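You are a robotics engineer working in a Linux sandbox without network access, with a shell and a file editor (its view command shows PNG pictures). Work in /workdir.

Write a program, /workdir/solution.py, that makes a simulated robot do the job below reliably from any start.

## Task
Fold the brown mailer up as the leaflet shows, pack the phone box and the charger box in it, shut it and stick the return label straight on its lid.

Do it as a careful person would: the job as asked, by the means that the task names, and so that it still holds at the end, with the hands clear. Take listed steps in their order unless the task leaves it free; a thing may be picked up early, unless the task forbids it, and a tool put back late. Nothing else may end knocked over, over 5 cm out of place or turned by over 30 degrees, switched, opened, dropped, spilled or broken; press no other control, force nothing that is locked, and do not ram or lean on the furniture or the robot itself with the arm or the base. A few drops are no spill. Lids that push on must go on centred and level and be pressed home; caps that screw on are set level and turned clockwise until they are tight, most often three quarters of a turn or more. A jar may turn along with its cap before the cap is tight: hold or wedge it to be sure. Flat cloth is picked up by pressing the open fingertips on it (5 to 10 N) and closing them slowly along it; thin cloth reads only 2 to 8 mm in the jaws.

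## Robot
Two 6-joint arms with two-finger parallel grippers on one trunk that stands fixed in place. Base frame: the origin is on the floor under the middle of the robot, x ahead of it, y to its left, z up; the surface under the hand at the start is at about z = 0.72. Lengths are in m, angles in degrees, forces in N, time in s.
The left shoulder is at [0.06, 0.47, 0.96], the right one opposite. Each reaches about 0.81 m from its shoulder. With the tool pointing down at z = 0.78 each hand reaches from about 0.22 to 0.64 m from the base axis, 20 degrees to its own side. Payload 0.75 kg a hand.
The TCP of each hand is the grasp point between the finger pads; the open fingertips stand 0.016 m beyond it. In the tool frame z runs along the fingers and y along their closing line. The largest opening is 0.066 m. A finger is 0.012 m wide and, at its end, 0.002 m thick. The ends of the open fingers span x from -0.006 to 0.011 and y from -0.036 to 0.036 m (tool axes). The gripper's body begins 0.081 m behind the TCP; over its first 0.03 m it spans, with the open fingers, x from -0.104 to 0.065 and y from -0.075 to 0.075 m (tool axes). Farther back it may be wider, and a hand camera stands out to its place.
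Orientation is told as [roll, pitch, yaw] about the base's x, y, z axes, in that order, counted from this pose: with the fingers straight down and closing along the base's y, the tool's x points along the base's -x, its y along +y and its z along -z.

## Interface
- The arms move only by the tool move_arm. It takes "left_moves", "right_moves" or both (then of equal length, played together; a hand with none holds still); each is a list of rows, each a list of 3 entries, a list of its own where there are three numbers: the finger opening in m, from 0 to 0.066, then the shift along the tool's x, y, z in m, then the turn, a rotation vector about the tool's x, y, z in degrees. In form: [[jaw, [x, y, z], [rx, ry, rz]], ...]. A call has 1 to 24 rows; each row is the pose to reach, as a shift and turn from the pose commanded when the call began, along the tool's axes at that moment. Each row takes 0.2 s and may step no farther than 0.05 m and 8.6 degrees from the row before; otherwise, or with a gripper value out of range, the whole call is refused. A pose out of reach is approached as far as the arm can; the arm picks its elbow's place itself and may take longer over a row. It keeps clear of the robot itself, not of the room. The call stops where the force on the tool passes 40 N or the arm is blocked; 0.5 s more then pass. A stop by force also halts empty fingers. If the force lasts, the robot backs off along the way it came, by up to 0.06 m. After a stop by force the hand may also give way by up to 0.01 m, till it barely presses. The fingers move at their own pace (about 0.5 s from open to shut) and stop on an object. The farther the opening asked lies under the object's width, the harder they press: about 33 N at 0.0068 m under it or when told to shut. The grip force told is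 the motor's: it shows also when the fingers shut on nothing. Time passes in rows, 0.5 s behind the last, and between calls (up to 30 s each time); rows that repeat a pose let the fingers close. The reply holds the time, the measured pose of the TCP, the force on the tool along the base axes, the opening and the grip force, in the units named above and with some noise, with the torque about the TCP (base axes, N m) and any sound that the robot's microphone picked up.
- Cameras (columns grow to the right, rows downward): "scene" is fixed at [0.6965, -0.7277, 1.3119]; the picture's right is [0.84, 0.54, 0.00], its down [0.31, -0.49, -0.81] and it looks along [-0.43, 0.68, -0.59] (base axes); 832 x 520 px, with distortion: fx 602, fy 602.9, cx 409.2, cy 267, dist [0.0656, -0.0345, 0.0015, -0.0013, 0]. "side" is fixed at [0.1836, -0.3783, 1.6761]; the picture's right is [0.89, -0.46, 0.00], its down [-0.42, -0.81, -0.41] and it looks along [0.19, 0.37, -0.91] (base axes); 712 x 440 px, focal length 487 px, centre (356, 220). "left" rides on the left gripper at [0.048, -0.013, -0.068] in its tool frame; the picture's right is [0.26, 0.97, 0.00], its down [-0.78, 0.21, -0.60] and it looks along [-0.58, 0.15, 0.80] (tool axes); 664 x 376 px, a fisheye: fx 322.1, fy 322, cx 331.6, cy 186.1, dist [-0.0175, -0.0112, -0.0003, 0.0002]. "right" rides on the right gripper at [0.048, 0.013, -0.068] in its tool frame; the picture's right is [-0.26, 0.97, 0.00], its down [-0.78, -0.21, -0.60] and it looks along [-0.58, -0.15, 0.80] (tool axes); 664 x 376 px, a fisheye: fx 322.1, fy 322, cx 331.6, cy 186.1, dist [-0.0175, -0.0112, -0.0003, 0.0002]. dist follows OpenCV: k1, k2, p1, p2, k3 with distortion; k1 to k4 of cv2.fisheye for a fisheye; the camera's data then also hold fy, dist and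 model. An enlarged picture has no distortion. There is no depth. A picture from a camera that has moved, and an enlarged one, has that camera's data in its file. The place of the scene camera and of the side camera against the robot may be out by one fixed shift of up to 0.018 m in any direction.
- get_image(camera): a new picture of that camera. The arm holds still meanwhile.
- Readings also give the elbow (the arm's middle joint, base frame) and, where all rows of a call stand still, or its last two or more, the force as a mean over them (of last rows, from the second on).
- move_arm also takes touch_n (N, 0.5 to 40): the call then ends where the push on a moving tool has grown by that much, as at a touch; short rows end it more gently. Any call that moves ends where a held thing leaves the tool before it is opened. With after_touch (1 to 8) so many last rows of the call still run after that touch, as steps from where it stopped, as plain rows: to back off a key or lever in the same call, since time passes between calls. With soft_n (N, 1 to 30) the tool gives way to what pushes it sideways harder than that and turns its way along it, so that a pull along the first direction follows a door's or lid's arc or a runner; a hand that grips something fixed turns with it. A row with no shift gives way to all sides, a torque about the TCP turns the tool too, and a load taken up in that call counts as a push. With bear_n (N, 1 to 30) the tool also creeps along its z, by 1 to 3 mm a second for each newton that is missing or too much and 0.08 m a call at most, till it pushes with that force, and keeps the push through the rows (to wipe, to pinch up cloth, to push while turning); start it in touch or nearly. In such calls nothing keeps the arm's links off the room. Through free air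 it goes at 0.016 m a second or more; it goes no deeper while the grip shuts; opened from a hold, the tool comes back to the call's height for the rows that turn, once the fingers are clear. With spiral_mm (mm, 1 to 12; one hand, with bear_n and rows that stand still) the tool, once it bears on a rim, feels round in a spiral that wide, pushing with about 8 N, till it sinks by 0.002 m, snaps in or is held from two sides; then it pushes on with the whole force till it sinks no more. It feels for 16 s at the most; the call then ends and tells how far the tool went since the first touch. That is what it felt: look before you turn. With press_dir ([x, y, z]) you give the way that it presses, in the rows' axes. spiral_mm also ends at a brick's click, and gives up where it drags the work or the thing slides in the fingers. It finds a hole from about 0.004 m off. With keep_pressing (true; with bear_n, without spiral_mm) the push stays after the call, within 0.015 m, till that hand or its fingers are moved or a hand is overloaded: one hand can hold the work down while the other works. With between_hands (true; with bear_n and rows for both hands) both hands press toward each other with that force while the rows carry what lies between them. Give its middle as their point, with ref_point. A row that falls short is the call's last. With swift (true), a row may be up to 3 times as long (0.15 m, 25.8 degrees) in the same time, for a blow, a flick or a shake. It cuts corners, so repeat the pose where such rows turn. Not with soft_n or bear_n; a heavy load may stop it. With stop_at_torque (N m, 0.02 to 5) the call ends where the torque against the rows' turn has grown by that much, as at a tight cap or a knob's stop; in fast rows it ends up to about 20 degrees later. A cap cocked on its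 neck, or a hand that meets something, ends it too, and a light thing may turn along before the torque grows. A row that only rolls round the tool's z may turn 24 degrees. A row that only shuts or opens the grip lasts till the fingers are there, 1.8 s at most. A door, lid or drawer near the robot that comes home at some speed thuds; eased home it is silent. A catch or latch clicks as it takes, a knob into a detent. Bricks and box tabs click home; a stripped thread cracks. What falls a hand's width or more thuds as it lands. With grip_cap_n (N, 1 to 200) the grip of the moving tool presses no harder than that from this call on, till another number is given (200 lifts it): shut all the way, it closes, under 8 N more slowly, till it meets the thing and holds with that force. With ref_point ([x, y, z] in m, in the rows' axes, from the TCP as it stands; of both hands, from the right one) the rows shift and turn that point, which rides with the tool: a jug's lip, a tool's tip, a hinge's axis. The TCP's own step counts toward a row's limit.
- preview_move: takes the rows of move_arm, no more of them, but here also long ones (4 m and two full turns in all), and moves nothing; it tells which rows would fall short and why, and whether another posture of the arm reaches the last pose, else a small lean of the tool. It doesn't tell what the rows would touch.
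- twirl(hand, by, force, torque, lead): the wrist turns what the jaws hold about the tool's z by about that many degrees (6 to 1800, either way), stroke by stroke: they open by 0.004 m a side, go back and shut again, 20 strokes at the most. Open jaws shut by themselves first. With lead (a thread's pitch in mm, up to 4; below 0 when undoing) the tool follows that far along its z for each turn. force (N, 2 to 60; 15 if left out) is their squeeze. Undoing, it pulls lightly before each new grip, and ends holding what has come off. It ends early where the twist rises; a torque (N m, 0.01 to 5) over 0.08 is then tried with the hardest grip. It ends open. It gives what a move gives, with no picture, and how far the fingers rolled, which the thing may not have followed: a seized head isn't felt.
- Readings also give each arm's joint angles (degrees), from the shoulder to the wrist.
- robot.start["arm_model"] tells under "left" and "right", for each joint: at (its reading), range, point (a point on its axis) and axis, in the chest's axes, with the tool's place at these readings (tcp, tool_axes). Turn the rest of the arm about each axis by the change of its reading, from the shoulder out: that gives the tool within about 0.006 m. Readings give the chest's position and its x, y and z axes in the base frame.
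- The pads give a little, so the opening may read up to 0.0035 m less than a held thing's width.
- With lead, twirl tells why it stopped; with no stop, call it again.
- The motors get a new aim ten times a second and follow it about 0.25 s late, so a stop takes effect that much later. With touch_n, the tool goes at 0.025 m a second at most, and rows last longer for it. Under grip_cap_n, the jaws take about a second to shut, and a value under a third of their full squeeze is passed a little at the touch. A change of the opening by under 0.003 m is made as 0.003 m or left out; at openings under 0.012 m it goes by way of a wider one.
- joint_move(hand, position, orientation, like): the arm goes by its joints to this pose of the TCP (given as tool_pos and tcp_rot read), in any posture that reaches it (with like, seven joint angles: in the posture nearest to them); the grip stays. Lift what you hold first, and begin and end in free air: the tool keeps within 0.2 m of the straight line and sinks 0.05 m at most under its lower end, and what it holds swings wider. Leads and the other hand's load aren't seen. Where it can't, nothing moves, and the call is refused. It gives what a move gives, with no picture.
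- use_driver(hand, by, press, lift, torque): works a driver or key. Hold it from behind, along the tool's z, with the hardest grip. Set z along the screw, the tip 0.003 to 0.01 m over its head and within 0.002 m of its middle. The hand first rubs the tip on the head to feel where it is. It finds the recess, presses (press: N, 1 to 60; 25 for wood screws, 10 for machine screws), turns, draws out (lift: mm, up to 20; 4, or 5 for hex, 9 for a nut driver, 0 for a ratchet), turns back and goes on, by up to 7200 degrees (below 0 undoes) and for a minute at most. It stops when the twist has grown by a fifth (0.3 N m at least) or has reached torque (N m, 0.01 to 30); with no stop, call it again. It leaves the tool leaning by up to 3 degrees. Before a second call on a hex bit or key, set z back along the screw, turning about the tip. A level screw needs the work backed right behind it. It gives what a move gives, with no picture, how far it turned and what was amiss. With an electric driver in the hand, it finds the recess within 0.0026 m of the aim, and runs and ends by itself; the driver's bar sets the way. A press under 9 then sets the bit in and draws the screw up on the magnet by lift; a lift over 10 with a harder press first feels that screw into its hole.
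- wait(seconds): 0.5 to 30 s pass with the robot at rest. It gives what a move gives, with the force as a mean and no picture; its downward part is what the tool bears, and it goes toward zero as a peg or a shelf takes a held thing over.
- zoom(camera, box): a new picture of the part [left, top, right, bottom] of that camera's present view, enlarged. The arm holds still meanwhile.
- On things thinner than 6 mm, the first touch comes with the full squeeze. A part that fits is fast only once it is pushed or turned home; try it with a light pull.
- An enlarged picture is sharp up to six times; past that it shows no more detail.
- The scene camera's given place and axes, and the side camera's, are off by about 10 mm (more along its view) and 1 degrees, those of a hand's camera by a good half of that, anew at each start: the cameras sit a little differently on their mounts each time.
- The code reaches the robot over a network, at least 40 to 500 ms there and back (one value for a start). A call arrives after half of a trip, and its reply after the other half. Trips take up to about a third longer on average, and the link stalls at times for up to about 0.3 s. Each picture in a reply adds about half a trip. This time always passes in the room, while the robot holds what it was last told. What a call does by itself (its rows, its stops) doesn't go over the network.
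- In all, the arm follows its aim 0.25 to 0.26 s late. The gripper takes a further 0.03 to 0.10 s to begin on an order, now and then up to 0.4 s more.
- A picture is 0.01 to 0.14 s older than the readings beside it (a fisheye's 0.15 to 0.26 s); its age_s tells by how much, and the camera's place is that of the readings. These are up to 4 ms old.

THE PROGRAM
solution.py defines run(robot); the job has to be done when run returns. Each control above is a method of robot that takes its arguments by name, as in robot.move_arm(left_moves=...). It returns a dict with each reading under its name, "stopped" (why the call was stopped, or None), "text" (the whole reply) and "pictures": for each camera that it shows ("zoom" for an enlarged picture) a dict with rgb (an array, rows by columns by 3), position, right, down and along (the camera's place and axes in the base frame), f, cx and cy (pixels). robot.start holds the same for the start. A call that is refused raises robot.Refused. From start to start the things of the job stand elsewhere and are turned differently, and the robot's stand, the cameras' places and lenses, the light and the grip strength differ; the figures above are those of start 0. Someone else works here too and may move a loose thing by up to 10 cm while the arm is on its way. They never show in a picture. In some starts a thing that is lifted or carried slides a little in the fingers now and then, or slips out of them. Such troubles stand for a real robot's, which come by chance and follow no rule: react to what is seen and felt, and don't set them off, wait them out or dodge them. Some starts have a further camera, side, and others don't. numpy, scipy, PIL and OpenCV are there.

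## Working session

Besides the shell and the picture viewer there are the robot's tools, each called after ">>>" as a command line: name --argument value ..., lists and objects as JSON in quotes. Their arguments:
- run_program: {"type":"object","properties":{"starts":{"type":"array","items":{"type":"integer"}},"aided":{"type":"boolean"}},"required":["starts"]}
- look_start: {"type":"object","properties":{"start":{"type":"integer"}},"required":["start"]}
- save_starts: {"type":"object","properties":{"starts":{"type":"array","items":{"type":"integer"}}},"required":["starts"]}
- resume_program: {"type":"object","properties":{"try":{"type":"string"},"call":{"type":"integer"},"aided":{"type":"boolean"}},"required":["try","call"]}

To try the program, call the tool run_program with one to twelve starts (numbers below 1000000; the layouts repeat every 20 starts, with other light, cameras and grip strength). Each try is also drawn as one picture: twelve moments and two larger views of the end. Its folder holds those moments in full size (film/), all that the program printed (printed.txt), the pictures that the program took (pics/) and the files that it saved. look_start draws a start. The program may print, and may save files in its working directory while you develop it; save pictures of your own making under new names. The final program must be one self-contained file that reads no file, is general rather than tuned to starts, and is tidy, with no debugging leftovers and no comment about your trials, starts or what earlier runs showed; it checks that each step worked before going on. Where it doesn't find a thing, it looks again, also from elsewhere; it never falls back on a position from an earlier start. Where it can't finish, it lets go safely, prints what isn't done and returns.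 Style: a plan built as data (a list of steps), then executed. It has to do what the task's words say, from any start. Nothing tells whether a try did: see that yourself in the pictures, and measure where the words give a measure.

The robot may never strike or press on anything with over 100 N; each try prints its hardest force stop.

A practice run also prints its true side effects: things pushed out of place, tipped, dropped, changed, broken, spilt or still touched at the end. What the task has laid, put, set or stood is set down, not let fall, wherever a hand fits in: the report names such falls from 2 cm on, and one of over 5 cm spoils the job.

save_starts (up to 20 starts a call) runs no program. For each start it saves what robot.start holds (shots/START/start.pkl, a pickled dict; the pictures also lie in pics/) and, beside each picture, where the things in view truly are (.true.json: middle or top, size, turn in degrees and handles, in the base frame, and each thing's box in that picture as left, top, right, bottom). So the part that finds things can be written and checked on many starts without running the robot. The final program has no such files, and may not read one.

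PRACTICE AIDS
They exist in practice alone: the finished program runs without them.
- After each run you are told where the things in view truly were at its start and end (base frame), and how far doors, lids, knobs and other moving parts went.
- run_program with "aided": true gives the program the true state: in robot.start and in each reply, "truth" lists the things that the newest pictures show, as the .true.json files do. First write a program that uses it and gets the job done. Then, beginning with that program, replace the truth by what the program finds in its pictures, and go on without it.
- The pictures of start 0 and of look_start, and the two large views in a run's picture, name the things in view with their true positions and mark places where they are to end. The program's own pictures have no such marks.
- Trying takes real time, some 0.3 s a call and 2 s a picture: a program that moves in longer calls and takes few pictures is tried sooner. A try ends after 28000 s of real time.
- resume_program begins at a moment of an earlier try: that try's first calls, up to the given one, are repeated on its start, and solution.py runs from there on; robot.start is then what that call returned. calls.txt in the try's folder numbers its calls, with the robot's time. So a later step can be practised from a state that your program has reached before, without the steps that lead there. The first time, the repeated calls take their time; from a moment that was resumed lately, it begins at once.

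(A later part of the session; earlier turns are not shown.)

```bash
cd /workdir/src; cat g_room.py h_job.py
```

```text
# ---------------------------------------------------------------- room for the strokes

# Solids of the hand, from (x0, x1, y0, y1) at one distance behind the fingertips to the next.
FINGER = (((-2.5, 7.5, 0, 2), 0), ((-9, 14, 1.5, 11.5), 25), ((-22, 25, 4.5, 31), 75), ((-22, 25, 6, 41), 97))
HAND_BODY = ((((-20, 20, -62, 62), 95), ((-20, 20, -62, 62), 115)),
             (((-32, 32, -32, 32), 115), ((-32, 32, -32, 32), 240)),
             (((-110, -60, -22, 22), 110), ((-110, -25, -22, 22), 155)),
             (((35, 65, -30, 30), 82), ((25, 65, -30, 30), 115)))
PLATFORM_X, PLATFORM_TOP = 0.178, 117       # the robot's own stand
FAR_X = 0.615                               # the work stays on this side of the leaflets
CARD_ALLOWANCE = 10                         # the card may come this much nearer to a thing than a hand
CELL, CELLS = 5, 241


def skin(sections, step=9):
    """Points on the surface of a solid, in the tool frame (mm)."""
    points = []
    for (a, near), (b, far) in zip(sections, sections[1:]):
        for t in np.linspace(0, 1, int((far - near) / step) + 2):
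            x0, x1, y0, y1 = np.add(a, t * np.subtract(b, a))
            corners = np.array([(x0, y0), (x1, y0), (x1, y1), (x0, y1)])
            ring = np.r_[along(corners, step)[0], np.c_[corners, np.zeros(4)]]
            points.append(ring + [0, 0, 16 - near - t * (far - near)])
    return np.vstack(points)


FINGER_SKIN, BODY_SKIN = skin(FINGER), np.vstack([skin(part) for part in HAND_BODY])


def hand_points(T, jaw):
    finger = FINGER_SKIN + [0, jaw / 2, 0]
    return apply(T, np.vstack([finger, finger * [1, -1, 1], BODY_SKIN]) / 1e3)


def card_points(angles):
    frames = fold(angles)
    return np.vstack([apply(frames[name], along(panel.outline, 8)[0]) for name, panel in PANELS.items()])


class Thing(namedtuple('Thing', 'pose size')):
    """A block: the pose of its top's middle, and its length, width and height."""

    def corners(self):
        return apply(self.pose, np.array([(1, 1, 0), (-1, 1, 0), (-1, -1, 0), (1, -1, 0)]) * self.size / 2)

    def rim(self):
        return np.r_[along(self.corners()[:, :2], 0.012)[0][:, :2], self.pose[None, :2, 3]]

    def height(self):
        return (self.pose[2, 3] - TABLE) * 1e3


class Sweep:
    """The space that a stroke takes up, in the mailer's frame, and the arms' ways through it."""

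    def __init__(self, stroke, side, *shapes):
        self.card = np.vstack([np.zeros((0, 3))] + [card_points(angles) for angles in shapes])
        self.legs, points, commanded = [], [], []
        for hand in (1, -1):
            last = None
            for who, verb, ways, options in stroke:
                if hand * side not in who:
                    continue
                if verb == 'turn':
                    last = None
                    self.legs.append((hand, options['flip'], []))
                for way in ways:
                    T = way.pose(hand)
                    count = int(max(np.divide(apart(last[0], T), (0.012, 8)))) + 1 if last else 1
                    for t in np.arange(1, count + 1) / count:
                        at, jaw = (blend(last[0], T, t), last[1] + t * (way.jaw - last[1])) if last else (T, way.jaw)
                        points.append(hand_points(at, jaw) * 1e3)
                        commanded.append(points[-1] + UP * way.push[2])
                        if t == 1 or round(t * count) % 3 == 0:
                            self.legs[-1][2].append(at)
                    last = T, way.jaw
        self.points, self.maps = np.vstack(points), {}
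        everything = np.r_[self.card, self.points]
        raised = np.vstack(commanded + [self.card[self.card[:, 2] > 70] + (CARD_ALLOWANCE, 0, 0)])
        self.hulls = [cv2.convexHull(np.float32(np.r_[p[p[:, 2] < height, :2], [[0, 0]]]))[:, 0]
                      for p, height in ((raised, PLATFORM_TOP), (everything, 80), (everything, 18))]

    def distances(self, height):
        """A map of the distance (mm) to the nearest swept point below a height."""
        height = round(height)
        if height not in self.maps:
            maps = []
            for points in (self.card, self.points):
                cells = np.clip(points[points[:, 2] < height, :2] / CELL + CELLS / 2, 0, CELLS - 1).astype(int)
                taken = np.zeros((CELLS, CELLS), np.uint8)
                taken[cells[:, 0], cells[:, 1]] = 1
                taken = cv2.morphologyEx(taken, cv2.MORPH_CLOSE, np.ones((3, 3), np.uint8))
                for outline in cv2.findContours(taken, cv2.RETR_EXTERNAL, cv2.CHAIN_APPROX_SIMPLE)[0]:
                    cv2.fillPoly(taken, [outline], 1)
                outside, inside = (cv2.distanceTransform(m, cv2.DIST_L2, 5) for m in (1 - taken, taken))
                maps.append((np.minimum(outside, CELLS) - inside - 0.5) * CELL)
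            self.maps[height] = np.minimum(maps[0] + CARD_ALLOWANCE, maps[1])
        return self.maps[height]

    def clearance(self, places, things):
        """The gap (mm) to the nearest thing for each place (x, y, yaw) of the mailer."""
        x, y, c, s = places[:, :1], places[:, 1:2], np.cos(places[:, 2:]), np.sin(places[:, 2:])
        gap = np.full(len(places), 99.)
        for thing in things:
            dx, dy = thing.rim()[:, 0] - x, thing.rim()[:, 1] - y
            u, v = (np.clip(w * 1e3 / CELL + CELLS / 2, 0, CELLS - 1).astype(int)
                    for w in (c * dx + s * dy, c * dy - s * dx))
            gap = np.minimum(gap, self.distances(thing.height() + 9)[u, v].min(1))
        return gap

    def margins(self, places, bounds):
        """The gaps (mm) left to the robot's stand, to the far limit, and to the right and left bounds."""
        def extent(hull, axis):
            yaw = places[:, 2:] - axis * np.pi / 2
            return places[:, axis, None] * 1e3 + np.cos(yaw) * hull[:, 0] - np.sin(yaw) * hull[:, 1]

        return np.c_[extent(self.hulls[0], 0).min(1) - PLATFORM_X * 1e3, FAR_X * 1e3 - extent(self.hulls[1], 0).max(1),
                     extent(self.hulls[2], 1).min(1) - bounds[0] * 1e3, (bounds[1] - places[:, 1]) * 1e3 - 110]

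    def leeway(self, place, arms):
        """The least leeway (degrees) of the arms' joints with the mailer at this place."""
        box, least = planar(*place), 99
        for hand, flip, poses in self.legs:
            q = postures(hand, box @ poses[0])[flip]
            to_read = inv(arms[hand].error(q)) @ box
            for T in poses:
                q = ik(hand, to_read @ T, q)
                least = min(least, leeway(q))
            if least < 0:
                break
        return least


PLACES = np.array([(x, y, rad(yaw)) for x in np.arange(0.27, 0.451, 0.005)
                   for y in np.arange(-0.16, 0.241, 0.01) for yaw in range(-24, 25, 4)])


def span(places, place):
    """How far places lie from another, in mm, a degree counting as two."""
    return norm((places - place) * (1e3, 1e3, 2 * deg(1)), axis=-1)


def shortfall(value, wanted):
    """A cost that begins where a margin is less than wanted, and rises steeply once none is left."""
    return np.maximum(wanted - value, 0) + 10 * np.maximum(-value, 0)


class Planner:
    """Chooses where on the table the mailer lies for a stroke, and how it is towed there."""

    def __init__(self, arms, things, bounds):
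        self.arms, self.things, self.bounds = arms, things, bounds

    def crowding(self, sweep, places):
        return (2 * shortfall(sweep.clearance(places, self.things), 22)
                + shortfall(sweep.margins(places, self.bounds), 6) @ (3, 1, 1, 1))

    def strain(self, sweep, place):
        return 4 * shortfall(sweep.leeway(place, self.arms), 7)

    def cost(self, sweep, place, ideal):
        return self.crowding(sweep, place[None])[0] + self.strain(sweep, place) + 0.15 * span(place, ideal)

    def tow(self, tows, start, end):
        """The cost and the index of the best way to tow the mailer from start to end."""
        path = np.linspace(start, end, 8)
        costs = []
        for sweep in tows:
            margins = sweep.margins(path, self.bounds)
            gaps = np.c_[sweep.clearance(path, self.things) - 12, margins[:, 1:]]
            costs.append(3 * np.maximum(np.minimum(gaps[0], 0) - gaps.min(0), 0).sum()
                         + 3 * shortfall(margins[:, 0].min(), 2)
                         + 4 * shortfall(min(sweep.leeway(place, self.arms) for place in (start, end)), 3))
            if costs[-1] == 0:
                break
        return min(costs), int(np.argmin(costs))

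    def best(self, sweeps, tows, now, ideal, fee, handicap):
        """The cheapest (cost, index of the sweep, place, index of the tow).

        A tow costs a fee, and each sweep a handicap more than the one before.
        """
        best = min((self.cost(sweep, now, ideal) + handicap * k, k, now, None) for k, sweep in enumerate(sweeps))
        travel = 0.15 * span(PLACES, ideal) + 0.04 * span(PLACES, now) + fee
        for k, sweep in enumerate(sweeps):
            costs = self.crowding(sweep, PLACES) + travel + handicap * k
            tried = []
            for i in np.argsort(costs):
                if costs[i] >= best[0] or len(tried) > 400:
                    break
                if any(span(PLACES[i], place) < min(excess / 4, 30) for place, excess in tried):
                    continue
                cost = costs[i] + self.strain(sweep, PLACES[i])
                if cost < best[0]:
                    extra, tow = self.tow(tows, now, PLACES[i])
                    cost += extra
                    if cost < best[0]:
                        best = cost, k, PLACES[i], tow
                tried.append((PLACES[i], cost - best[0]))
        return best


# ---------------------------------------------------------------- the job

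TAG = {1: 'L', -1: 'R'}
TOW_FORCE = 6


class Job:
    """What is known of the table, and the steps of the work."""

    def __init__(self, robot):
        self.robot, self.drive = robot, Driver(robot)
        self.arms = self.drive.arms
        self.box, self.angles = None, dict.fromkeys(PANELS, 0.)
        self.things, self.packed, self.bounds = {}, [], None

    # Looking.

    def lookout(self, side):
        x, y, yaw = xy_yaw(self.box)
        frame = planar(max(x, 0.31), np.clip(y, -0.08, 0.08), np.clip(yaw, -0.2, 0.2))
        self.drive.perform(move('turn', LOOKOUT, flip=False), side, frame)

    def survey(self):
        """Find the flat blank and calibrate the arms and their cameras on it."""
        self.box = find_blank([View(camera) for camera in self.robot.start['pictures'].values()])
        sightings = []
        self.lookout(-1)
        for side, arm in self.arms.items():
            for T in survey_poses(side, self.box[1, 3]):
                self.drive.move({arm: [Aim(T, 0.066, np.zeros(3))]}, step=45, turn=8, hold=2)
                view = self.drive.photo(arm)
                seen, count, miss = fit_flat(view.camera, self.box, view.pose())
                if count > 80 and miss < 0.5:
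                    sightings.append((view, inv(self.box) @ seen))
            self.lookout(side)
        self.box, misses = calibrate(self.arms, sightings, self.box)
        print('survey', len(misses), (misses * 1e3).round(1))
        for arm in self.arms.values():
            arm.row = arm.row._replace(aim=arm.row.aim._replace(pose=arm.error(arm.row.q) @ fk(arm.side, arm.row.q)))
        self.look()
        for name in ('phone', 'charger', 'label'):
            self.find(name)
        self.bounds = -0.27, max(self.box[1, 3] + 0.22, *(thing.corners()[:, 1].max() for thing in self.things.values()))

    # Making room and working.

    def tow(self, way, place):
        """Slide the mailer to a place with a fingertip of each hand."""
        def tips():
            return np.array([apply(arm.pose(), TIP) * (1, 1, 0) for arm in self.arms.values()])

        def aims(frame, drags):
            return {arm: [aim._replace(push=drag - TOW_FORCE * UP)] for arm, drag in zip(self.arms.values(), drags)
                    for aim in [self.drive.aim(arm, frame, way)]}

        self.drive.perform(press(way, TOW_FORCE, BOTH), 1, self.box)
        start = aimed = self.box
        before, goal = tips(), planar(*place, self.box[2, 3])
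        drags = [0.6 * TOW_FORCE * unit(shift) for shift in apply(goal @ inv(start), before) - before]
        self.drive.move(aims(start, drags))
        for gain in (1, 0.9, 0.9):
            aimed = planar(*xy_yaw(blend(np.eye(4), goal @ inv(self.box), gain) @ aimed), start[2, 3])
            free = self.drive.attempt(self.drive.move, aims(aimed, drags), step=4, turn=1.5, hold=1)
            after = tips()
            turn = rz(np.angle(complex(*(after[0] - after[1])[:2]) / complex(*(before[0] - before[1])[:2])))
            self.box = pose(after.mean(0) - turn @ before.mean(0), turn) @ start
            if not free or span(xy_yaw(self.box), place) < 5:
                break
        self.drive.perform(move('relax', who=BOTH) + release(way, BOTH), 1, self.box)
        self.look()

    def make_room(self, options, ideal, fee=25, handicap=6, **folds):
        """Lay the mailer where one of the (stroke, side) options has room, and return its index."""
        sweeps = [Sweep(stroke, side, self.angles, {**self.angles, **folds}) for stroke, side in options]
        holds = tow_holds(self.angles)
        tows = [Sweep(press(way, TOW_FORCE, BOTH), 1, self.angles) for way in holds]
        for fee in (fee, fee + 25, fee + 70, np.inf):
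            planner = Planner(self.arms, list(self.things.values()), self.bounds)
            cost, k, place, tow = planner.best(sweeps, tows, xy_yaw(self.box), np.r_[ideal, 0], fee, handicap)
            self.note_plan(planner, sweeps[k], cost, k, place, tow)
            if tow is None:
                return k
            self.tow(holds[tow], place)

    def work(self, stroke, side):
        self.drive.perform(stroke, side, self.box)
        self.look()

    def work_at(self, ideal, *options):
        self.work(*options[self.make_room(options, ideal)])

    def folded(self, **least):
        return all(self.angles[name] >= angle for name, angle in least.items())

    # The steps.

    def raise_wall(self, wall):
        ears = {side: f'{wall}_ear{TAG[side]}' for side in TAG}
        if self.angles[wall] > 35:
            pinch, takes = [], [(take_standing_wall(wall, self.angles[wall], self.angles[ears[side]]), side) for side in TAG]
        else:
            pinch = pinch_stroke(82 if wall == 'back' else -80, 146.5)
            takes = [(take_flat_wall(wall, turn), side) for side in TAG for turn in ((10, -8) if wall == 'back' else (-10,))]
        options = [(pinch + wall_stroke(wall, *take), side) for take, side in takes]
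        take, side = takes[self.make_room(options, (0.32, 0.04), **{wall: 150})]
        if pinch and self.angles[ears[side]] < 7:
            self.work(pinch, side)
            if self.angles[ears[side]] < 7:
                raise Trouble('the ear has not come up')
        self.work(wall_stroke(wall, *take), side)

    def loosen_side(self, side):
        self.work_at((0.35, 0.04 * side), (pinch_stroke(-20, 220.2, 36, 180), side))

    def fold_ears(self, side):
        def stroke(walls):
            return held(sum((ear_stroke(wall, self.angles[wall], self.angles[f'{wall}_ear{TAG[side]}'])
                             for wall in walls), []), HOLD_BASE, 22)

        walls = [wall for wall in ('back', 'front') if self.angles[f'{wall}_ear{TAG[side]}'] < 78]
        choices = [(walls, side_stroke() + seat_stroke())] * (side > 0) + [(walls, []), (walls[:1], [])]
        k = self.make_room([(stroke(walls) + ahead, side) for walls, ahead in choices], (0.355, 0.03 * side), handicap=35)
        self.work(stroke(choices[k][0]), side)

    def roll_side(self, side):
        roll, top = held(side_stroke(), HOLD_BASE, 20), 'top' + TAG[side]
        if self.angles[top] < 62:
            self.make_room([(roll + seat_stroke(), side)], (0.355, 0.03 * side), 70 if side > 0 else 25)
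            self.work(roll, side)
        if self.angles[top] < 62:
            raise Trouble('the inner wall has not stayed down')
        self.work(seat_stroke(), side)

    def grasps(self, name):
        """Ways (cost, frame, pitch, orientation, put) to take a box, leaning as far as reach demands."""
        x, y, yaw = xy_yaw(self.things[name].pose)
        out = unit([x, y, 0] - shoulder(1) * [1, 1, 0])
        azimuth = np.arctan2(out[1], out[0])
        for quarter, put in enumerate(PUTS[name]):
            frame = planar(x, y, azimuth + (yaw + (quarter + 1) * np.pi / 2 - azimuth) % np.pi - np.pi / 2)
            toward = frame[:3, :3].T @ np.cross(out, UP)
            for pitch, roll in product(range(0, 36, 4), (0, 4, 8)):
                R = ry(rad(pitch) * np.sign(toward[1])) @ rx(rad(roll) * np.sign(toward[0])) @ DOWN
                spare = min(leeway(postures(1, inv(self.arms[1].error(self.arms[1].q)) @ frame @ at_tip(p, R))[0])
                            for p in (0.004 * UP, 0.11 * UP - 0.02 * frame[:3, :3].T @ out))
                yield 4 * shortfall(spare, 5) + 0.5 * pitch + roll + 6 * quarter, frame, pitch, R, put

    def pack(self, name):
        self.make_room([(put_stroke(PUTS[name][0]) + wing_stroke(), 1)], (0.36, 0.03))
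        self.find(name)
        _, frame, pitch, R, put = min(self.grasps(name), key=lambda grasp: grasp[0])
        print('grasp', round(_), pitch, put.jaw)
        above = Way(110 * UP + 20 * frame[:3, :3].T @ unit((shoulder(1) - frame[:3, 3]) * [1, 1, 0]), R, 66)
        holding = move('feel', least=put.jaw - 5, most=put.jaw + 3)
        self.drive.perform(move('turn', above, flip=False) + pick_stroke(R) + holding
                           + move('go', above.but(grip=0), step=15, hold=1) + holding, 1, frame)
        del self.things[name]
        self.drive.perform(put_stroke(put.but(R=put.R @ ry(-rad(pitch)))), 1, self.box)
        self.packed.append(name)
        self.look()

    def fold_wings(self):
        self.work_at((0.36, 0.02), (wing_stroke(), 1))

    def crease_tuck(self):
        stroke = crease_stroke(self.angles['lid'], self.angles['tuck'])
        self.make_room([(held(stroke + tuck_stroke(), HOLD_WALL, 22), 1)], (0.36, 0.03))
        self.work(held(crease_stroke(self.angles['lid'], self.angles['tuck']), HOLD_WALL, 22), 1)

    def tuck_in(self):
        self.work(held(tuck_stroke(), HOLD_WALL, 22), 1)

    def shut_lid(self):
        self.work(shut_stroke(), 1)

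    def stick_label(self):
        place = xy_yaw(self.find('label').pose)
        planner = Planner(self.arms, [self.things['feeder']], self.bounds)

        def cost(turn, slope, flip):
            sweep = Sweep(peel_stroke(turn, slope, flip), -1)
            return (3 * shortfall(sweep.margins(place[None], self.bounds)[0, 0], 8) + planner.strain(sweep, place)
                    + 3 * shortfall(sweep.points[:, 2].min(), 30) + 0.3 * turn + abs(slope - 22))

        grasp = min(product(range(0, 91, 15), (16, 22, 28, 34), (False, True)), key=lambda key: cost(*key))
        print('label', grasp, round(cost(*grasp)))
        options = [stick_stroke(grasp[0], flip) for flip in (False, True)]
        k = self.make_room([(stroke + smooth_stroke(), -1) for stroke in options], (0.39, 0.))
        self.drive.perform(peel_stroke(*grasp), -1, planar(*place))
        del self.things['label']
        self.work(options[k], -1)
        self.packed.append('label')
        self.work(smooth_stroke(), -1)

    def back_off(self):
        """Let go, and draw both hands out of the work."""
        for arm in sorted(self.arms.values(), key=lambda arm: norm(arm.row.aim.push)):
            for _ in range(3):
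                T, arm.trim = arm.pose(), np.zeros(6)
                if apply(T, TIP)[2] > TABLE + 0.13:
                    break
                jaw = min(0.066, arm.width + 0.012) if arm.grip > 3 and arm.width > 0.001 else arm.width
                back = pose(-0.05 * T[:3, 2]) @ T
                above = pose(UP * max(0, TABLE + 0.14 - apply(back, TIP)[2])) @ back
                try:
                    self.drive.move({arm: [Aim(pose(0.002 * UP) @ T, jaw, np.zeros(3))]}, hold=2, grip_cap_n=200)
                    self.drive.move({arm: [Aim(X, jaw, np.zeros(3)) for X in (back, above)]}, step=15)
                except Trouble as trouble:
                    print('while backing off:', trouble)


Step = namedtuple('Step', 'title act arguments done')
PLAN = [
    Step('find the mailer', Job.survey, (), lambda job: 'label' in job.things),
    Step('raise the front wall', Job.raise_wall, ('front',), lambda job: job.folded(front=82)),
    Step('raise the back wall', Job.raise_wall, ('back',), lambda job: job.folded(back=82)),
    Step('loosen the left side', Job.loosen_side, (1,), lambda job: job.folded(innerL=7)),
    Step('loosen the right side', Job.loosen_side, (-1,), lambda job: job.folded(innerR=7)),
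    Step('fold the right ears in', Job.fold_ears, (-1,), lambda job: job.folded(front_earR=78, back_earR=78)),
    Step('fold the left ears in', Job.fold_ears, (1,), lambda job: job.folded(front_earL=78, back_earL=78)),
    Step('roll the left side over', Job.roll_side, (1,), lambda job: job.folded(outerL=84, topL=84)),
    Step('roll the right side over', Job.roll_side, (-1,), lambda job: job.folded(outerR=84, topR=84)),
    Step('pack the phone box', Job.pack, ('phone',), lambda job: 'phone' in job.packed),
    Step('pack the charger box', Job.pack, ('charger',), lambda job: 'charger' in job.packed),
    Step('fold the lid\'s wings in', Job.fold_wings, (), lambda job: job.folded(lid=45, wingL=78, wingR=78)),
    Step('crease the tuck flap', Job.crease_tuck, (), lambda job: job.folded(tuck=45)),
    Step('tuck the flap in', Job.tuck_in, (), lambda job: job.folded(lid=60, tuck=82)),
    Step('shut the lid', Job.shut_lid, (), lambda job: job.folded(lid=86, tuck=80)),
    Step('stick the label on', Job.stick_label, (), lambda job: 'label' in job.packed),
]
```

```bash
cd /workdir/src; cat z_aided.py; cat ../dev/sheet.py ../dev/calls.py ../dev/fk.sh ../dev/fake.py
```

```text
# ---- development harness (truth aid, logging)
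import pickle, glob, time, traceback
np.set_printoptions(precision=3,suppress=True,linewidth=170)
import builtins
_trace=open('trace.txt','w')
def print(*a):
    line=' '.join(map(str,a)); _trace.write(line+'\n'); _trace.flush()
    if globals().get('LOUD') or line.startswith(('FAILED','DONE','real','ERROR')): builtins.print(line[:260])
SHORT={'front wall':'front','back wall':'back','lid':'lid','tuck flap':'tuck'}
CENT={'front':(-85.6,0),'back':(85.9,0),'lid':(170.2,0),'tuck':(251.5,0)}
for w,s,g in(('left','L',1),('right','R',-1)):
    for a,k,c in(('front ear','front_ear',(-84.5,119.5)),('back ear','back_ear',(84.5,119.5)),('lid wing','wing',(171.5,109)),('outer wall','outer',(0,127.7)),('wall top','top',(0,160.7)),('inner wall','inner',(0,192.7))):
        SHORT[w+' '+a]=k+s; CENT[k+s]=(c[0],c[1]*g)
class Spy:
    def __init__(s,robot): s.r=robot; s.Refused=robot.Refused; s.start=robot.start; s.truth={}; s.now={}; s.n=0; s.t=0; s.log=[]; s.calls=[]; s.seen(robot.start); s.told={}; s.dB=np.eye(4); s.tag=''
    def seen(s,r):
        s.t=r.get('time',s.t); now={SHORT.get(t['name'].replace('brown mailer ',''),t['name']):t for t in r.get('truth',[])}; s.now.update(now); s.truth.update(now)
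        odd=[l for l in r['text'].split('\n') if l.startswith(('stopped','heard')) or 'short' in l and 'joints allow' not in l]
        if odd: print('   !',round(s.t),re.sub(r'\(the readings.*|; the commanded.*|stopped in |the force on the tool passed its limit|, approached as far as the arm can','',' '.join(odd))[:130])
    def __getattr__(s,name):
        def call(**kw):
            r=getattr(s.r,name)(**kw); s.n+=1; s.seen(r)
            if 'left_tool_pos' in r: s.last=r; s.calls.append((s.n,name,s.tag,kw,{k:v for k,v in r.items() if k not in('pictures','truth')}))
            return r
        return call
    def angles(s): return {k:v['now'] for k,v in s.truth.items() if k in PANELS}
    def box(s):
        F=fold(s.angles()); T=s.now; m=s.truth['brown mailer']; ks=[k for k in T if k in CENT and abs(T[k]['centre'][2]-0.7215)<0.002]
        P=np.array([[0,0]]+[apply(F[k],np.r_[CENT[k],0])[:2]/1e3 for k in ks]); Q=np.array([m['centre'][:2]]+[T[k]['centre'][:2] for k in ks])
        return planar(*least_squares(lambda x:np.r_[(P@rz(x[2])[:2,:2].T+x[:2]-Q).ravel(),0.05*(x[2]-rad(m['yaw']+90))],[0,0,0]).x)
_photo=Driver.photo
def photo(self,arm):
    v=_photo(self,arm); s=self.robot
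    s.log.append(dict(c=v.camera,side=arm.side,q=v.q,cal=arm.calibration,T=v.pose(),width=arm.width,tag=s.tag,truth=dict(s.truth),now=list(s.now),t=s.t,other=self.arms[-arm.side].pose())); return v
Driver.photo=photo
def true_look(self):
    s=self.robot; s.now={}; first=not s.told
    for side in(1,-1): self.lookout(side)
    for side in(1,-1): self.drive.photo(self.arms[side])
    if first: s.dB=self.box@inv(s.box()); s.told={'base':0}; print('dB',(self.box[:3,3]-s.box()[:3,3])*1e3)
    before=dict(box=self.box,angles=dict(self.angles))
    D=inv(self.box)@s.dB@s.box(); self.box=s.dB@s.box(); self.angles.update(s.angles())
    for e in s.log[-2:]: e.update(look=True,before=before,box=self.box,angles=dict(self.angles),now=list(s.now))
    A={k:v for k,v in self.angles.items() if abs(v-s.told.get(k,0))>2.5}; s.told.update(A)
    print(f'  {s.t:.0f}s',' '.join(f'{k}={v:.0f}' for k,v in A.items()),'| moved',(D[:2,3]*1e3).round(),deg(xy_yaw(D)[2]).round())
def true_find(self,name):
    s=self.robot; key={'label':'return label'}.get(name,name+' box'); s.tag='find '+name
    side=-1 if name=='label' else 1; t=s.truth.get(key); p=np.array(t['centre']) if t else np.array([0.45,0.28*side,0.75])
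    out=unit((p-shoulder(side))*[1,1,0]); az=np.arctan2(out[1],out[0]); h=0.17 if side>0 else 0.13
    self.drive.swing(self.arms[side],Aim(at_tip(p-out*0.10+UP*h,rz(az)@DOWN),0.066,np.zeros(3))); self.drive.photo(self.arms[side]); t=s.truth[key]
    if name=='label':
        T=s.dB@planar(*t['centre'][:2],rad(t['yaw']+90),0.795); self.things['label']=Thing(T,np.array([0.08,0.06,0])); self.things['feeder']=Thing(T@pose([0.043,0,0]),np.array([0.118,0.12,0.075]))
        if abs(t['centre'][2]-0.795)>0.002: raise RuntimeError('label down')
    else: self.things[name]=Thing(s.dB@planar(*t['centre'][:2],rad(t['yaw']),0.738),np.array(t['size']))
    return self.things[name]
def note_plan(self,planner,sweep,cost,k,place,tow):
    print(f'  plan {cost:.0f} opt{k} {place[:2]} {deg(place[2]):.0f} tow={tow} gap {sweep.clearance(place[None],planner.things)[0]:.0f} margin {sweep.margins(place[None],self.bounds).min():.0f} lee {sweep.leeway(place,self.arms):.0f}')
Job.note_plan=note_plan
if not hasattr(Job,'look'): Job.look=true_look
if not hasattr(Job,'find'): Job.find=true_find
def checkpoint(job,i):
    s=job.robot; st=dict(i=i,cal={k:a.calibration for k,a in job.arms.items()},rows={k:tuple([a.row.command,tuple(a.row.aim),a.row.q,a.trailing,a.trim]) for k,a in job.arms.items()},things={k:tuple(t) for k,t in job.things.items()},dB=s.dB,truth=s.truth,told=s.told,
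        job={k:v for k,v in vars(job).items() if k not in('robot','drive','arms','things')},t=s.t,n=s.n)
    pickle.dump(st,open(f'ck{i:02d}.pkl','wb'))
def restore(job,path):
    st=pickle.load(open(path,'rb')); s=job.robot; vars(job).update(st['job']); job.bounds=job.bounds or (-0.27,0.3); s.dB=st['dB']; s.truth={**st['truth'],**s.truth}; s.told=st['told']; job.things={k:Thing(*t) for k,t in st['things'].items()}
    for k,a in job.arms.items(): a.calibration=st['cal'][k]; c,aim,q,a.trailing,a.trim=st['rows'][k]; a.row=Row(c,Aim(*aim),q)
    s.n+=st.get('n',N0); return st['i']
def run(robot):
    s=Spy(robot); job=Job(s); first=0; t0=time.time()
    try:
        if RESUME: first=restore(job,glob.glob(f'/workdir/runs/{RESUME[0]}*/ck{RESUME[1]:02d}.pkl')[0])
        for i,step in list(enumerate(PLAN))[first:LAST+1]:
            checkpoint(job,i); print(f'{i} {step.title} @{s.n}')
            for attempt in range(TRIES):
                if step.done(job): break
                try: s.tag=step.title; step.act(job,*step.arguments)
                except Trouble as e: print('  TROUBLE',str(e)[:60],[(f.name,f.lineno) for f in traceback.extract_tb(e.__traceback__)][1:3]); job.drive.photo(job.arms[1]); job.drive.photo(job.arms[-1]); job.back_off(); job.look()
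            if not step.done(job): print('FAILED',step.title); break
        else: checkpoint(job,LAST+1); print('DONE @',s.n,[(v['centre'],v['yaw'],v['tilt']) for k,v in s.truth.items() if k in('return label','brown mailer')])
    except Exception as e: print('ERROR',repr(e),[(f.name,f.lineno) for f in traceback.extract_tb(e.__traceback__)])
    print('real',round(time.time()-t0)); pickle.dump(s.log,open('log.pkl','wb')); pickle.dump(s.calls,open('calls.pkl','wb'))

TRACE=globals().get('TRACE')
if TRACE:
    _go=Driver.do_go; _last={}
    def traced(self,arms,frame,*ways,**o):
        s=self.robot; mode=TRACE(s,arms,ways,o)
        if not mode: return _go(self,arms,frame,*ways,**o)
        for k,w in enumerate(ways):
            try: _go(self,arms,frame,w,**{**o,'hold':o.get('hold',0) if k==len(ways)-1 else 0})
            finally:
                if mode>1: s.now={}; self.photo(arms[0])
                if mode>2: s.get_image(camera='scene'); self.photo(self.arms[-arms[0].side])
                A={k:v for k,v in s.angles().items() if abs(v-_last.setdefault(k,v))>1.5}; _last.update(A); out=''
                for a in arms:
                    tip=apply(inv(frame)@a.pose(),w.offset(a.side))*1e3*[1,a.side,1]; F=frame[:3,:3].T@s.last[a.name+'_contact_force']*[1,a.side,1]
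                    out+=f' {a.name[0]} d{(tip-w.p-(a.side<0)*w.skew).round().astype(int)} F{F.round().astype(int)} w{a.width*1e3:.1f}/{a.grip:.0f}'
                if mode>1: D=inv(frame)@s.dB@s.box(); out+=f' box{(D[:2,3]*1e3).round().astype(int)}{deg(xy_yaw(D)[2]):.0f}'
                print(f'#{len(s.log)-1} {w.p.round().astype(int)}{out}',' '.join(f'{k}={v:.1f}' for k,v in A.items()))
    Driver.do_go=traced
import sys,pickle,glob,numpy as np,cv2
def load(run): return pickle.load(open(glob.glob(f'/workdir/runs/{int(run):03d}_*/log.pkl')[0] if '_' not in str(run) else f'/workdir/runs/{run}/log.pkl','rb'))
def sheet(ims,cols,w,out='/workdir/pics/t.png'):
    ims=[cv2.resize(i,(w,int(w*ims[0].shape[0]/ims[0].shape[1])),interpolation=cv2.INTER_AREA) for i in ims]
    while len(ims)%cols: ims.append(np.zeros_like(ims[0]))
    cv2.imwrite(out,np.vstack([np.hstack(ims[i:i+cols]) for i in range(0,len(ims),cols)])[...,::-1])
if __name__=='__main__':
    L=load(sys.argv[1])
    if len(sys.argv)==2:
        print(' | '.join(f"{i}:{'LR'[e['side']<0]}{'*' if e.get('look') else ''} {e['t']:.0f}" for i,e in enumerate(L)))
    else:
        ims=[]
        for i in eval(sys.argv[4]):
            im=L[i]['c']['rgb'].copy(); cv2.putText(im,f"{i} {'LR'[L[i]['side']<0]} {L[i]['t']:.0f}",(5,25),0,0.8,(255,255,0),2); ims.append(im)
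        sheet(ims,int(sys.argv[2]),int(sys.argv[3]))
import sys,pickle,glob,numpy as np
C=pickle.load(open(glob.glob(f'/workdir/runs/{sys.argv[1]}*/calls.pkl')[0],'rb')); lo,hi=map(float,sys.argv[2:4])
for n,name,tag,kw,r in C:
    if lo<=r['time']<=hi:
        who=''.join(k[0]+str(len(v)) for k,v in kw.items() if k.endswith('moves')) or name[0]+kw.get('hand',' ')[0]
        print(n,f"{r['time']:.0f}",who,*[f"{h[0]}{(np.array(r[h+'_tool_pos'])*1e3-[0,0,720]).round().astype(int)}F{np.round(r[h+'_contact_force']).astype(int)}w{r[h+'_gripper_width']*1e3:.0f}/{r[h+'_grasp_force']:.0f}" for h in('left','right')],(r['stopped'] or '')[11:45])
#!/bin/bash
cd /workdir; python3 dev/fake.py "range(0,20,2)" > /tmp/f0.txt 2>&1 &  python3 dev/fake.py "range(1,20,2)" > /tmp/f1.txt 2>&1; wait
cat /tmp/f0.txt /tmp/f1.txt | grep -v -E "^(grasp|label)" | python3 -c "
import sys,re
for l in sorted(sys.stdin,key=lambda l:int(l.split()[1]) if l.startswith('layout') else 99):
    if not l.startswith('layout'): print(l.rstrip()); continue
    print(l.split()[1],'tows',len(re.findall(r'T\d',l)),' '.join(m for m in re.findall(r'\d+:(?:T\d )*\[\d+ o[^\]]*\]|TROUBLE[^\[]*',l) if m[0]=='T' or int(re.search(r'\[(\d+)',m)[1])>40))"
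"a perfect robot with a scripted mailer, to catch plain bugs and to see the plans"
import sys,os,json,glob,time
src=open('/workdir/solution.py').read(); exec(src); os.chdir('/tmp')
class Refused(Exception): pass
class Fake:
    Refused=Refused
    def __init__(s): s.q={n:postures(g,pose([0.38,0.17*g,0.96],DOWN))[0] for n,g in SIDES.items()}; s.T={n:fk(g,s.q[n]) for n,g in SIDES.items()}; s.w={n:0.066 for n in SIDES}; s.t=0; s.start=s.wait(0); s.held=0.003
    def wait(s,seconds):
        s.t+=seconds; r=dict(time=s.t,text='',stopped=None)
        for n,g in SIDES.items():
            q=s.q[n]+sag(g,s.q[n]); T=fk(g,q); M=T[:3,:3]@DOWN
            r.update({n+'_tool_pos':T[:3,3],n+'_tcp_rot':deg([np.arctan2(M[2,1],M[2,2]),-np.arcsin(M[2,0]),np.arctan2(M[1,0],M[0,0])]),n+'_joint angles':np.insert(deg(q),2,0),n+'_gripper_width':s.w[n] or s.held,n+'_grasp_force':0})
        return r
    def move_arm(s,**kw):
        for n,g in SIDES.items():
            rows=kw.get(n+'_moves'); T0=s.T[n]
            for j,p,r in rows or[]:
                T=T0@pose(p,rot(rad(r))); d,a=apart(T,s.T[n]); assert d<0.05 and a<8.6 and len(rows)<=24
                s.T[n]=T; s.q[n]=ik(g,T,s.q[n]); s.w[n]=j; k=len(rows)
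        return s.wait(0.2*k+0.8)
    def joint_move(s,hand,position,orientation,like):
        a=rad(orientation); s.T[hand]=pose(position,rz(a[2])@ry(a[1])@rx(a[0])@DOWN); s.q[hand]=ik(SIDES[hand],s.T[hand],rad(like)[[0,1,3,4,5,6]]); return s.wait(3)
exec(open('/workdir/dev/p1.py').read().split('def layout(s):')[1].split('UPW=')[0].join(['def layout(s):','']))
EFFECT=[{},dict(front=88),dict(back=88),dict(innerL=14),dict(innerR=14),dict(front_earR=90,back_earR=90),dict(front_earL=90,back_earL=90),dict(outerL=90,topL=90,innerL=90),dict(outerR=90,topR=90,innerR=90),{},{},dict(lid=66,wingL=88,wingR=88),dict(lid=48,tuck=59),dict(lid=74,tuck=99),dict(lid=91,tuck=88),{}]
for L in eval(sys.argv[1]):
    f=Fake(); job=Job(f); p,job.things=layout(L); job.box=planar(*p); job.bounds=-0.27,max(p[1]+0.22,*(t.corners()[:,1].max() for t in job.things.values())); out=[]; t0=time.time()
    def note(self,planner,sweep,cost,k,place,tow):
        if tow is not None: out.append(f'T{tow}')
        else: out.append(f'[{cost:.0f}'+(f' o{k} {place[0]*1e3:.0f},{place[1]*1e3:.0f},{deg(place[2]):.0f} g{sweep.clearance(place[None],planner.things)[0]:.0f} m{sweep.margins(place[None],self.bounds).min():.0f} l{sweep.leeway(place,self.arms):.0f}]' if cost>25 else ']'))
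    Job.note_plan=note; Job.look=lambda self:[self.lookout(g) for g in(1,-1)]; Job.find=lambda self,n:self.things[n]
    def work(self,stroke,side):
        self.drive.perform(stroke,side,self.box); self.look(); self.angles.update(EFFECT[i]); self.angles.update({k:14 for k in PANELS if '_ear' in k and i<3 and k.startswith(step.arguments[0])})
    Job.work=work; Driver.do_feel=lambda *a,**k:0
    for i,step in list(enumerate(PLAN))[1:]:
        f.held=0.003; out.append(f'{i}:')
        try: step.act(job,*step.arguments)
        except Trouble as e: out.append(f'TROUBLE {e} {[(x.name,x.lineno) for x in traceback.extract_tb(e.__traceback__)][1:3]}'); job.angles.update(EFFECT[i])
    print('layout',L,f'sim {f.t:.0f} cpu {time.time()-t0:.0f}',' '.join(out).replace(': ',':'),flush=True)
```

```bash
cd /workdir/runs; for s in 9 13 2; do echo "== $s"; sed -n '/^8 roll/,$p' 074_start$s/trace.txt | cut -c1-200; done
```

```text
== 9
8 roll the right side over @350
  plan 15 opt0 [0.38  0.054] -2 tow=None gap 29 margin 57 lee 7
   ! 680 row 11 (right hand): the held thing left the tool
  703s outerR=47 topR=21 innerR=14 | moved [1. 0.] 1.0
  TROUBLE the inner wall has not stayed down [('roll_side', 1301)]
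  705s  | moved [-0.  0.] 0.0
  plan 15 opt0 [0.381 0.054] -1 tow=None gap 24 margin 57 lee 7
   ! 759 heard: click, click
  776s outerR=90 topR=83 innerR=96 | moved [-1. -1.] 0.0
  793s topR=95 innerR=86 | moved [ 0. -1.] 0.0
9 pack the phone box @436
  plan 10 opt0 [0.38  0.052] -1 tow=None gap 72 margin 45 lee 6
grasp 0 0 58
  834s back=90 lid=7 wingL=4 topL=95 innerL=85 | moved [   1. -246.] 46.0
10 pack the charger box @467
  plan 35 opt0 [0.36 0.03] 0 tow=2 gap 99 margin 26 lee 10
  873s lid=16 | moved [  40. -178.] 36.0
  plan 58 opt0 [0.36 0.03] 0 tow=0 gap 99 margin 26 lee 10
  909s  | moved [  27. -167.] 21.0
  plan 102 opt0 [0.36 0.03] 0 tow=0 gap 99 margin 26 lee 10
  940s  | moved [  27. -165.] 19.0
  plan 534 opt0 [ 0.383 -0.135] 18 tow=None gap 18 margin 22 lee -11
grasp 0 0 40
  TROUBLE a pose is out of the left arm's reach [('pack', 1328), ('perform', 414)]
   ! 956 heard: thud
  961s  | moved [-0.  0.] 0.0
  plan 32 opt0 [0.36 0.03] 0 tow=0 gap 99 margin 26 lee 10
  993s  | moved [  26. -164.] 18.0
  plan 57 opt0 [0.36 0.03] 0 tow=0 gap 99 margin 26 lee 10
  1026s  | moved [  32. -161.] 16.0
  plan 102 opt0 [0.36 0.03] 0 tow=0 gap 99 margin 26 lee 10
  1057s  | moved [  49. -162.] 32.0
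  plan 737 opt0 [ 0.407 -0.13 ] 31 tow=None gap -8 margin 26 lee -11
grasp 0 0 40
  TROUBLE a pose is out of the left arm's reach [('pack', 1328), ('perform', 414)]
   ! 1071 heard: thud
  1076s  | moved [ 0. -0.] -0.0
  plan 32 opt0 [0.36 0.03] 0 tow=0 gap 99 margin 26 lee 10
  1110s  | moved [-6. 11.] 6.0
  plan 3 opt0 [0.354 0.044] 4 tow=None gap 99 margin 13 lee 13
grasp 0 0 40
  1147s  | moved [51. -5.] 3.0
11 fold the lid's wings in @680
  plan 8 opt0 [0.405 0.043] 7 tow=None gap 99 margin 58 lee 12
  TROUBLE the left hand does not hold what it should [('fold_wings', 1333), ('work_at', 1260)]
  1164s  | moved [-14.  -0.] -0.0
  plan 6 opt0 [0.392 0.041] 7 tow=None gap 99 margin 45 lee 14
  TROUBLE the left hand does not hold what it should [('fold_wings', 1333), ('work_at', 1260)]
  1179s  | moved [0. 0.] 0.0
  plan 6 opt0 [0.392 0.041] 7 tow=None gap 99 margin 45 lee 14
  TROUBLE the left hand does not hold what it should [('fold_wings', 1333), ('work_at', 1260)]
  1196s  | moved [0. 0.] 0.0
  plan 6 opt0 [0.392 0.041] 7 tow=None gap 99 margin 45 lee 14
  TROUBLE the left hand does not hold what it should [('fold_wings', 1333), ('work_at', 1260)]
  1215s  | moved [0. 0.] 0.0
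FAILED fold the lid's wings in
real 765
== 13
8 roll the right side over @450
  plan 102 opt0 [0.32 0.14] 0 tow=0 gap 2 margin 8 lee 5
  1012s  | moved [  8. -11.] 2.0
  plan 135 opt0 [0.345 0.17 ] -4 tow=0 gap 26 margin 18 lee -1
  1042s  | moved [-2. -3.] 1.0
  plan 170 opt0 [0.32 0.14] 0 tow=0 gap 2 margin 8 lee 5
  1072s  | moved [3. 7.] 1.0
  plan 71 opt0 [0.319 0.144] 1 tow=None gap 8 margin 6 lee 3
   ! 1129 heard: click, click
  1152s front=89 front_earR=90 outerR=90 topR=83 innerR=96 | moved [ 1. -2.] 0.0
  1175s topR=91 innerR=88 | moved [0. 0.] -0.0
9 pack the phone box @560
  plan 30 opt0 [0.36 0.03] 0 tow=0 gap 82 margin 26 lee 9
  1207s  | moved [ 1. 20.] -0.0
  plan 3 opt0 [0.361 0.048] 1 tow=None gap 98 margin 25 lee 8
grasp 0 0 58
  1251s wingL=71 | moved [  14. -125.] 3.0
10 pack the charger box @604
  plan 29 opt0 [0.36 0.03] 0 tow=0 gap 82 margin 26 lee 9
   ! 1267 row 5 (left hand):  at 40 N 
  TROUBLE stopped in row 5 (left hand): the force on the tool passed i [('pack', 1319), ('make_room', 1253)]
  1280s wingL=55 | moved [ 1. -2.] 1.0
  plan 29 opt0 [0.36 0.03] 0 tow=0 gap 82 margin 26 lee 9
   ! 1291 row 2 (right hand):  at 40 N 
  TROUBLE stopped in row 2 (right hand): the force on the tool passed  [('pack', 1319), ('make_room', 1253)]
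  1304s  | moved [0. 0.] -0.0
  plan 29 opt0 [0.36 0.03] 0 tow=0 gap 82 margin 26 lee 9
   ! 1319 row 5 (left hand):  at 40 N 
  TROUBLE stopped in row 5 (left hand): the force on the tool passed i [('pack', 1319), ('make_room', 1253)]
  1332s  | moved [0. 0.] -0.0
  plan 29 opt0 [0.36 0.03] 0 tow=0 gap 82 margin 26 lee 9
   ! 1348 row 1 (left hand):  at 42 N 
  TROUBLE stopped in row 1 (left hand): the force on the tool passed i [('pack', 1319), ('make_room', 1253)]
  1361s  | moved [ 1. -1.] -0.0
FAILED pack the charger box
real 849
== 2
8 roll the right side over @374
  plan 41 opt0 [0.355 0.05 ] -8 tow=0 gap 22 margin 7 lee 11
  709s  | moved [ 0. -8.] 2.0
  plan 21 opt0 [0.354 0.046] -7 tow=None gap 18 margin 10 lee 11
   ! 756 heard: click, click
  774s front_earR=90 back_earR=90 outerR=90 topR=82 innerR=98 | moved [ 0. -2.] -0.0
  790s topR=91 innerR=88 | moved [0. 0.] -0.0
9 pack the phone box @435
  plan 27 opt0 [0.36 0.03] 4 tow=0 gap 98 margin 19 lee 8
  817s  | moved [5. 2.] -1.0
  plan 7 opt0 [0.368 0.031] 2 tow=None gap 84 margin 29 lee 6
grasp 0 0 58
   ! 841 row 2 (left hand):  at 44 N 
  TROUBLE stopped in row 2 (left hand): the force on the tool passed i [('pack', 1328), ('perform', 414)]
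  846s  | moved [ -11. -200.] 43.0
  plan 35 opt0 [0.36 0.03] 4 tow=0 gap 99 margin 19 lee 8
   ! 858 row 2 (right hand):  at 42 N 
  TROUBLE stopped in row 2 (right hand): the force on the tool passed  [('pack', 1319), ('make_room', 1253)]
  869s  | moved [ 0. -0.] -0.0
  plan 35 opt0 [0.36 0.03] 4 tow=0 gap 99 margin 19 lee 8
   ! 881 row 2 (right hand):  at 47 N 
  TROUBLE stopped in row 2 (right hand): the force on the tool passed  [('pack', 1319), ('make_room', 1253)]
  892s  | moved [ 0. -0.] -0.0
  plan 35 opt0 [0.36 0.03] 4 tow=0 gap 99 margin 19 lee 8
   ! 903 row 2 (right hand):  at 47 N 
  TROUBLE stopped in row 2 (right hand): the force on the tool passed  [('pack', 1319), ('make_room', 1253)]
  915s  | moved [ 0. -0.] -0.0
FAILED pack the phone box
real 616
```

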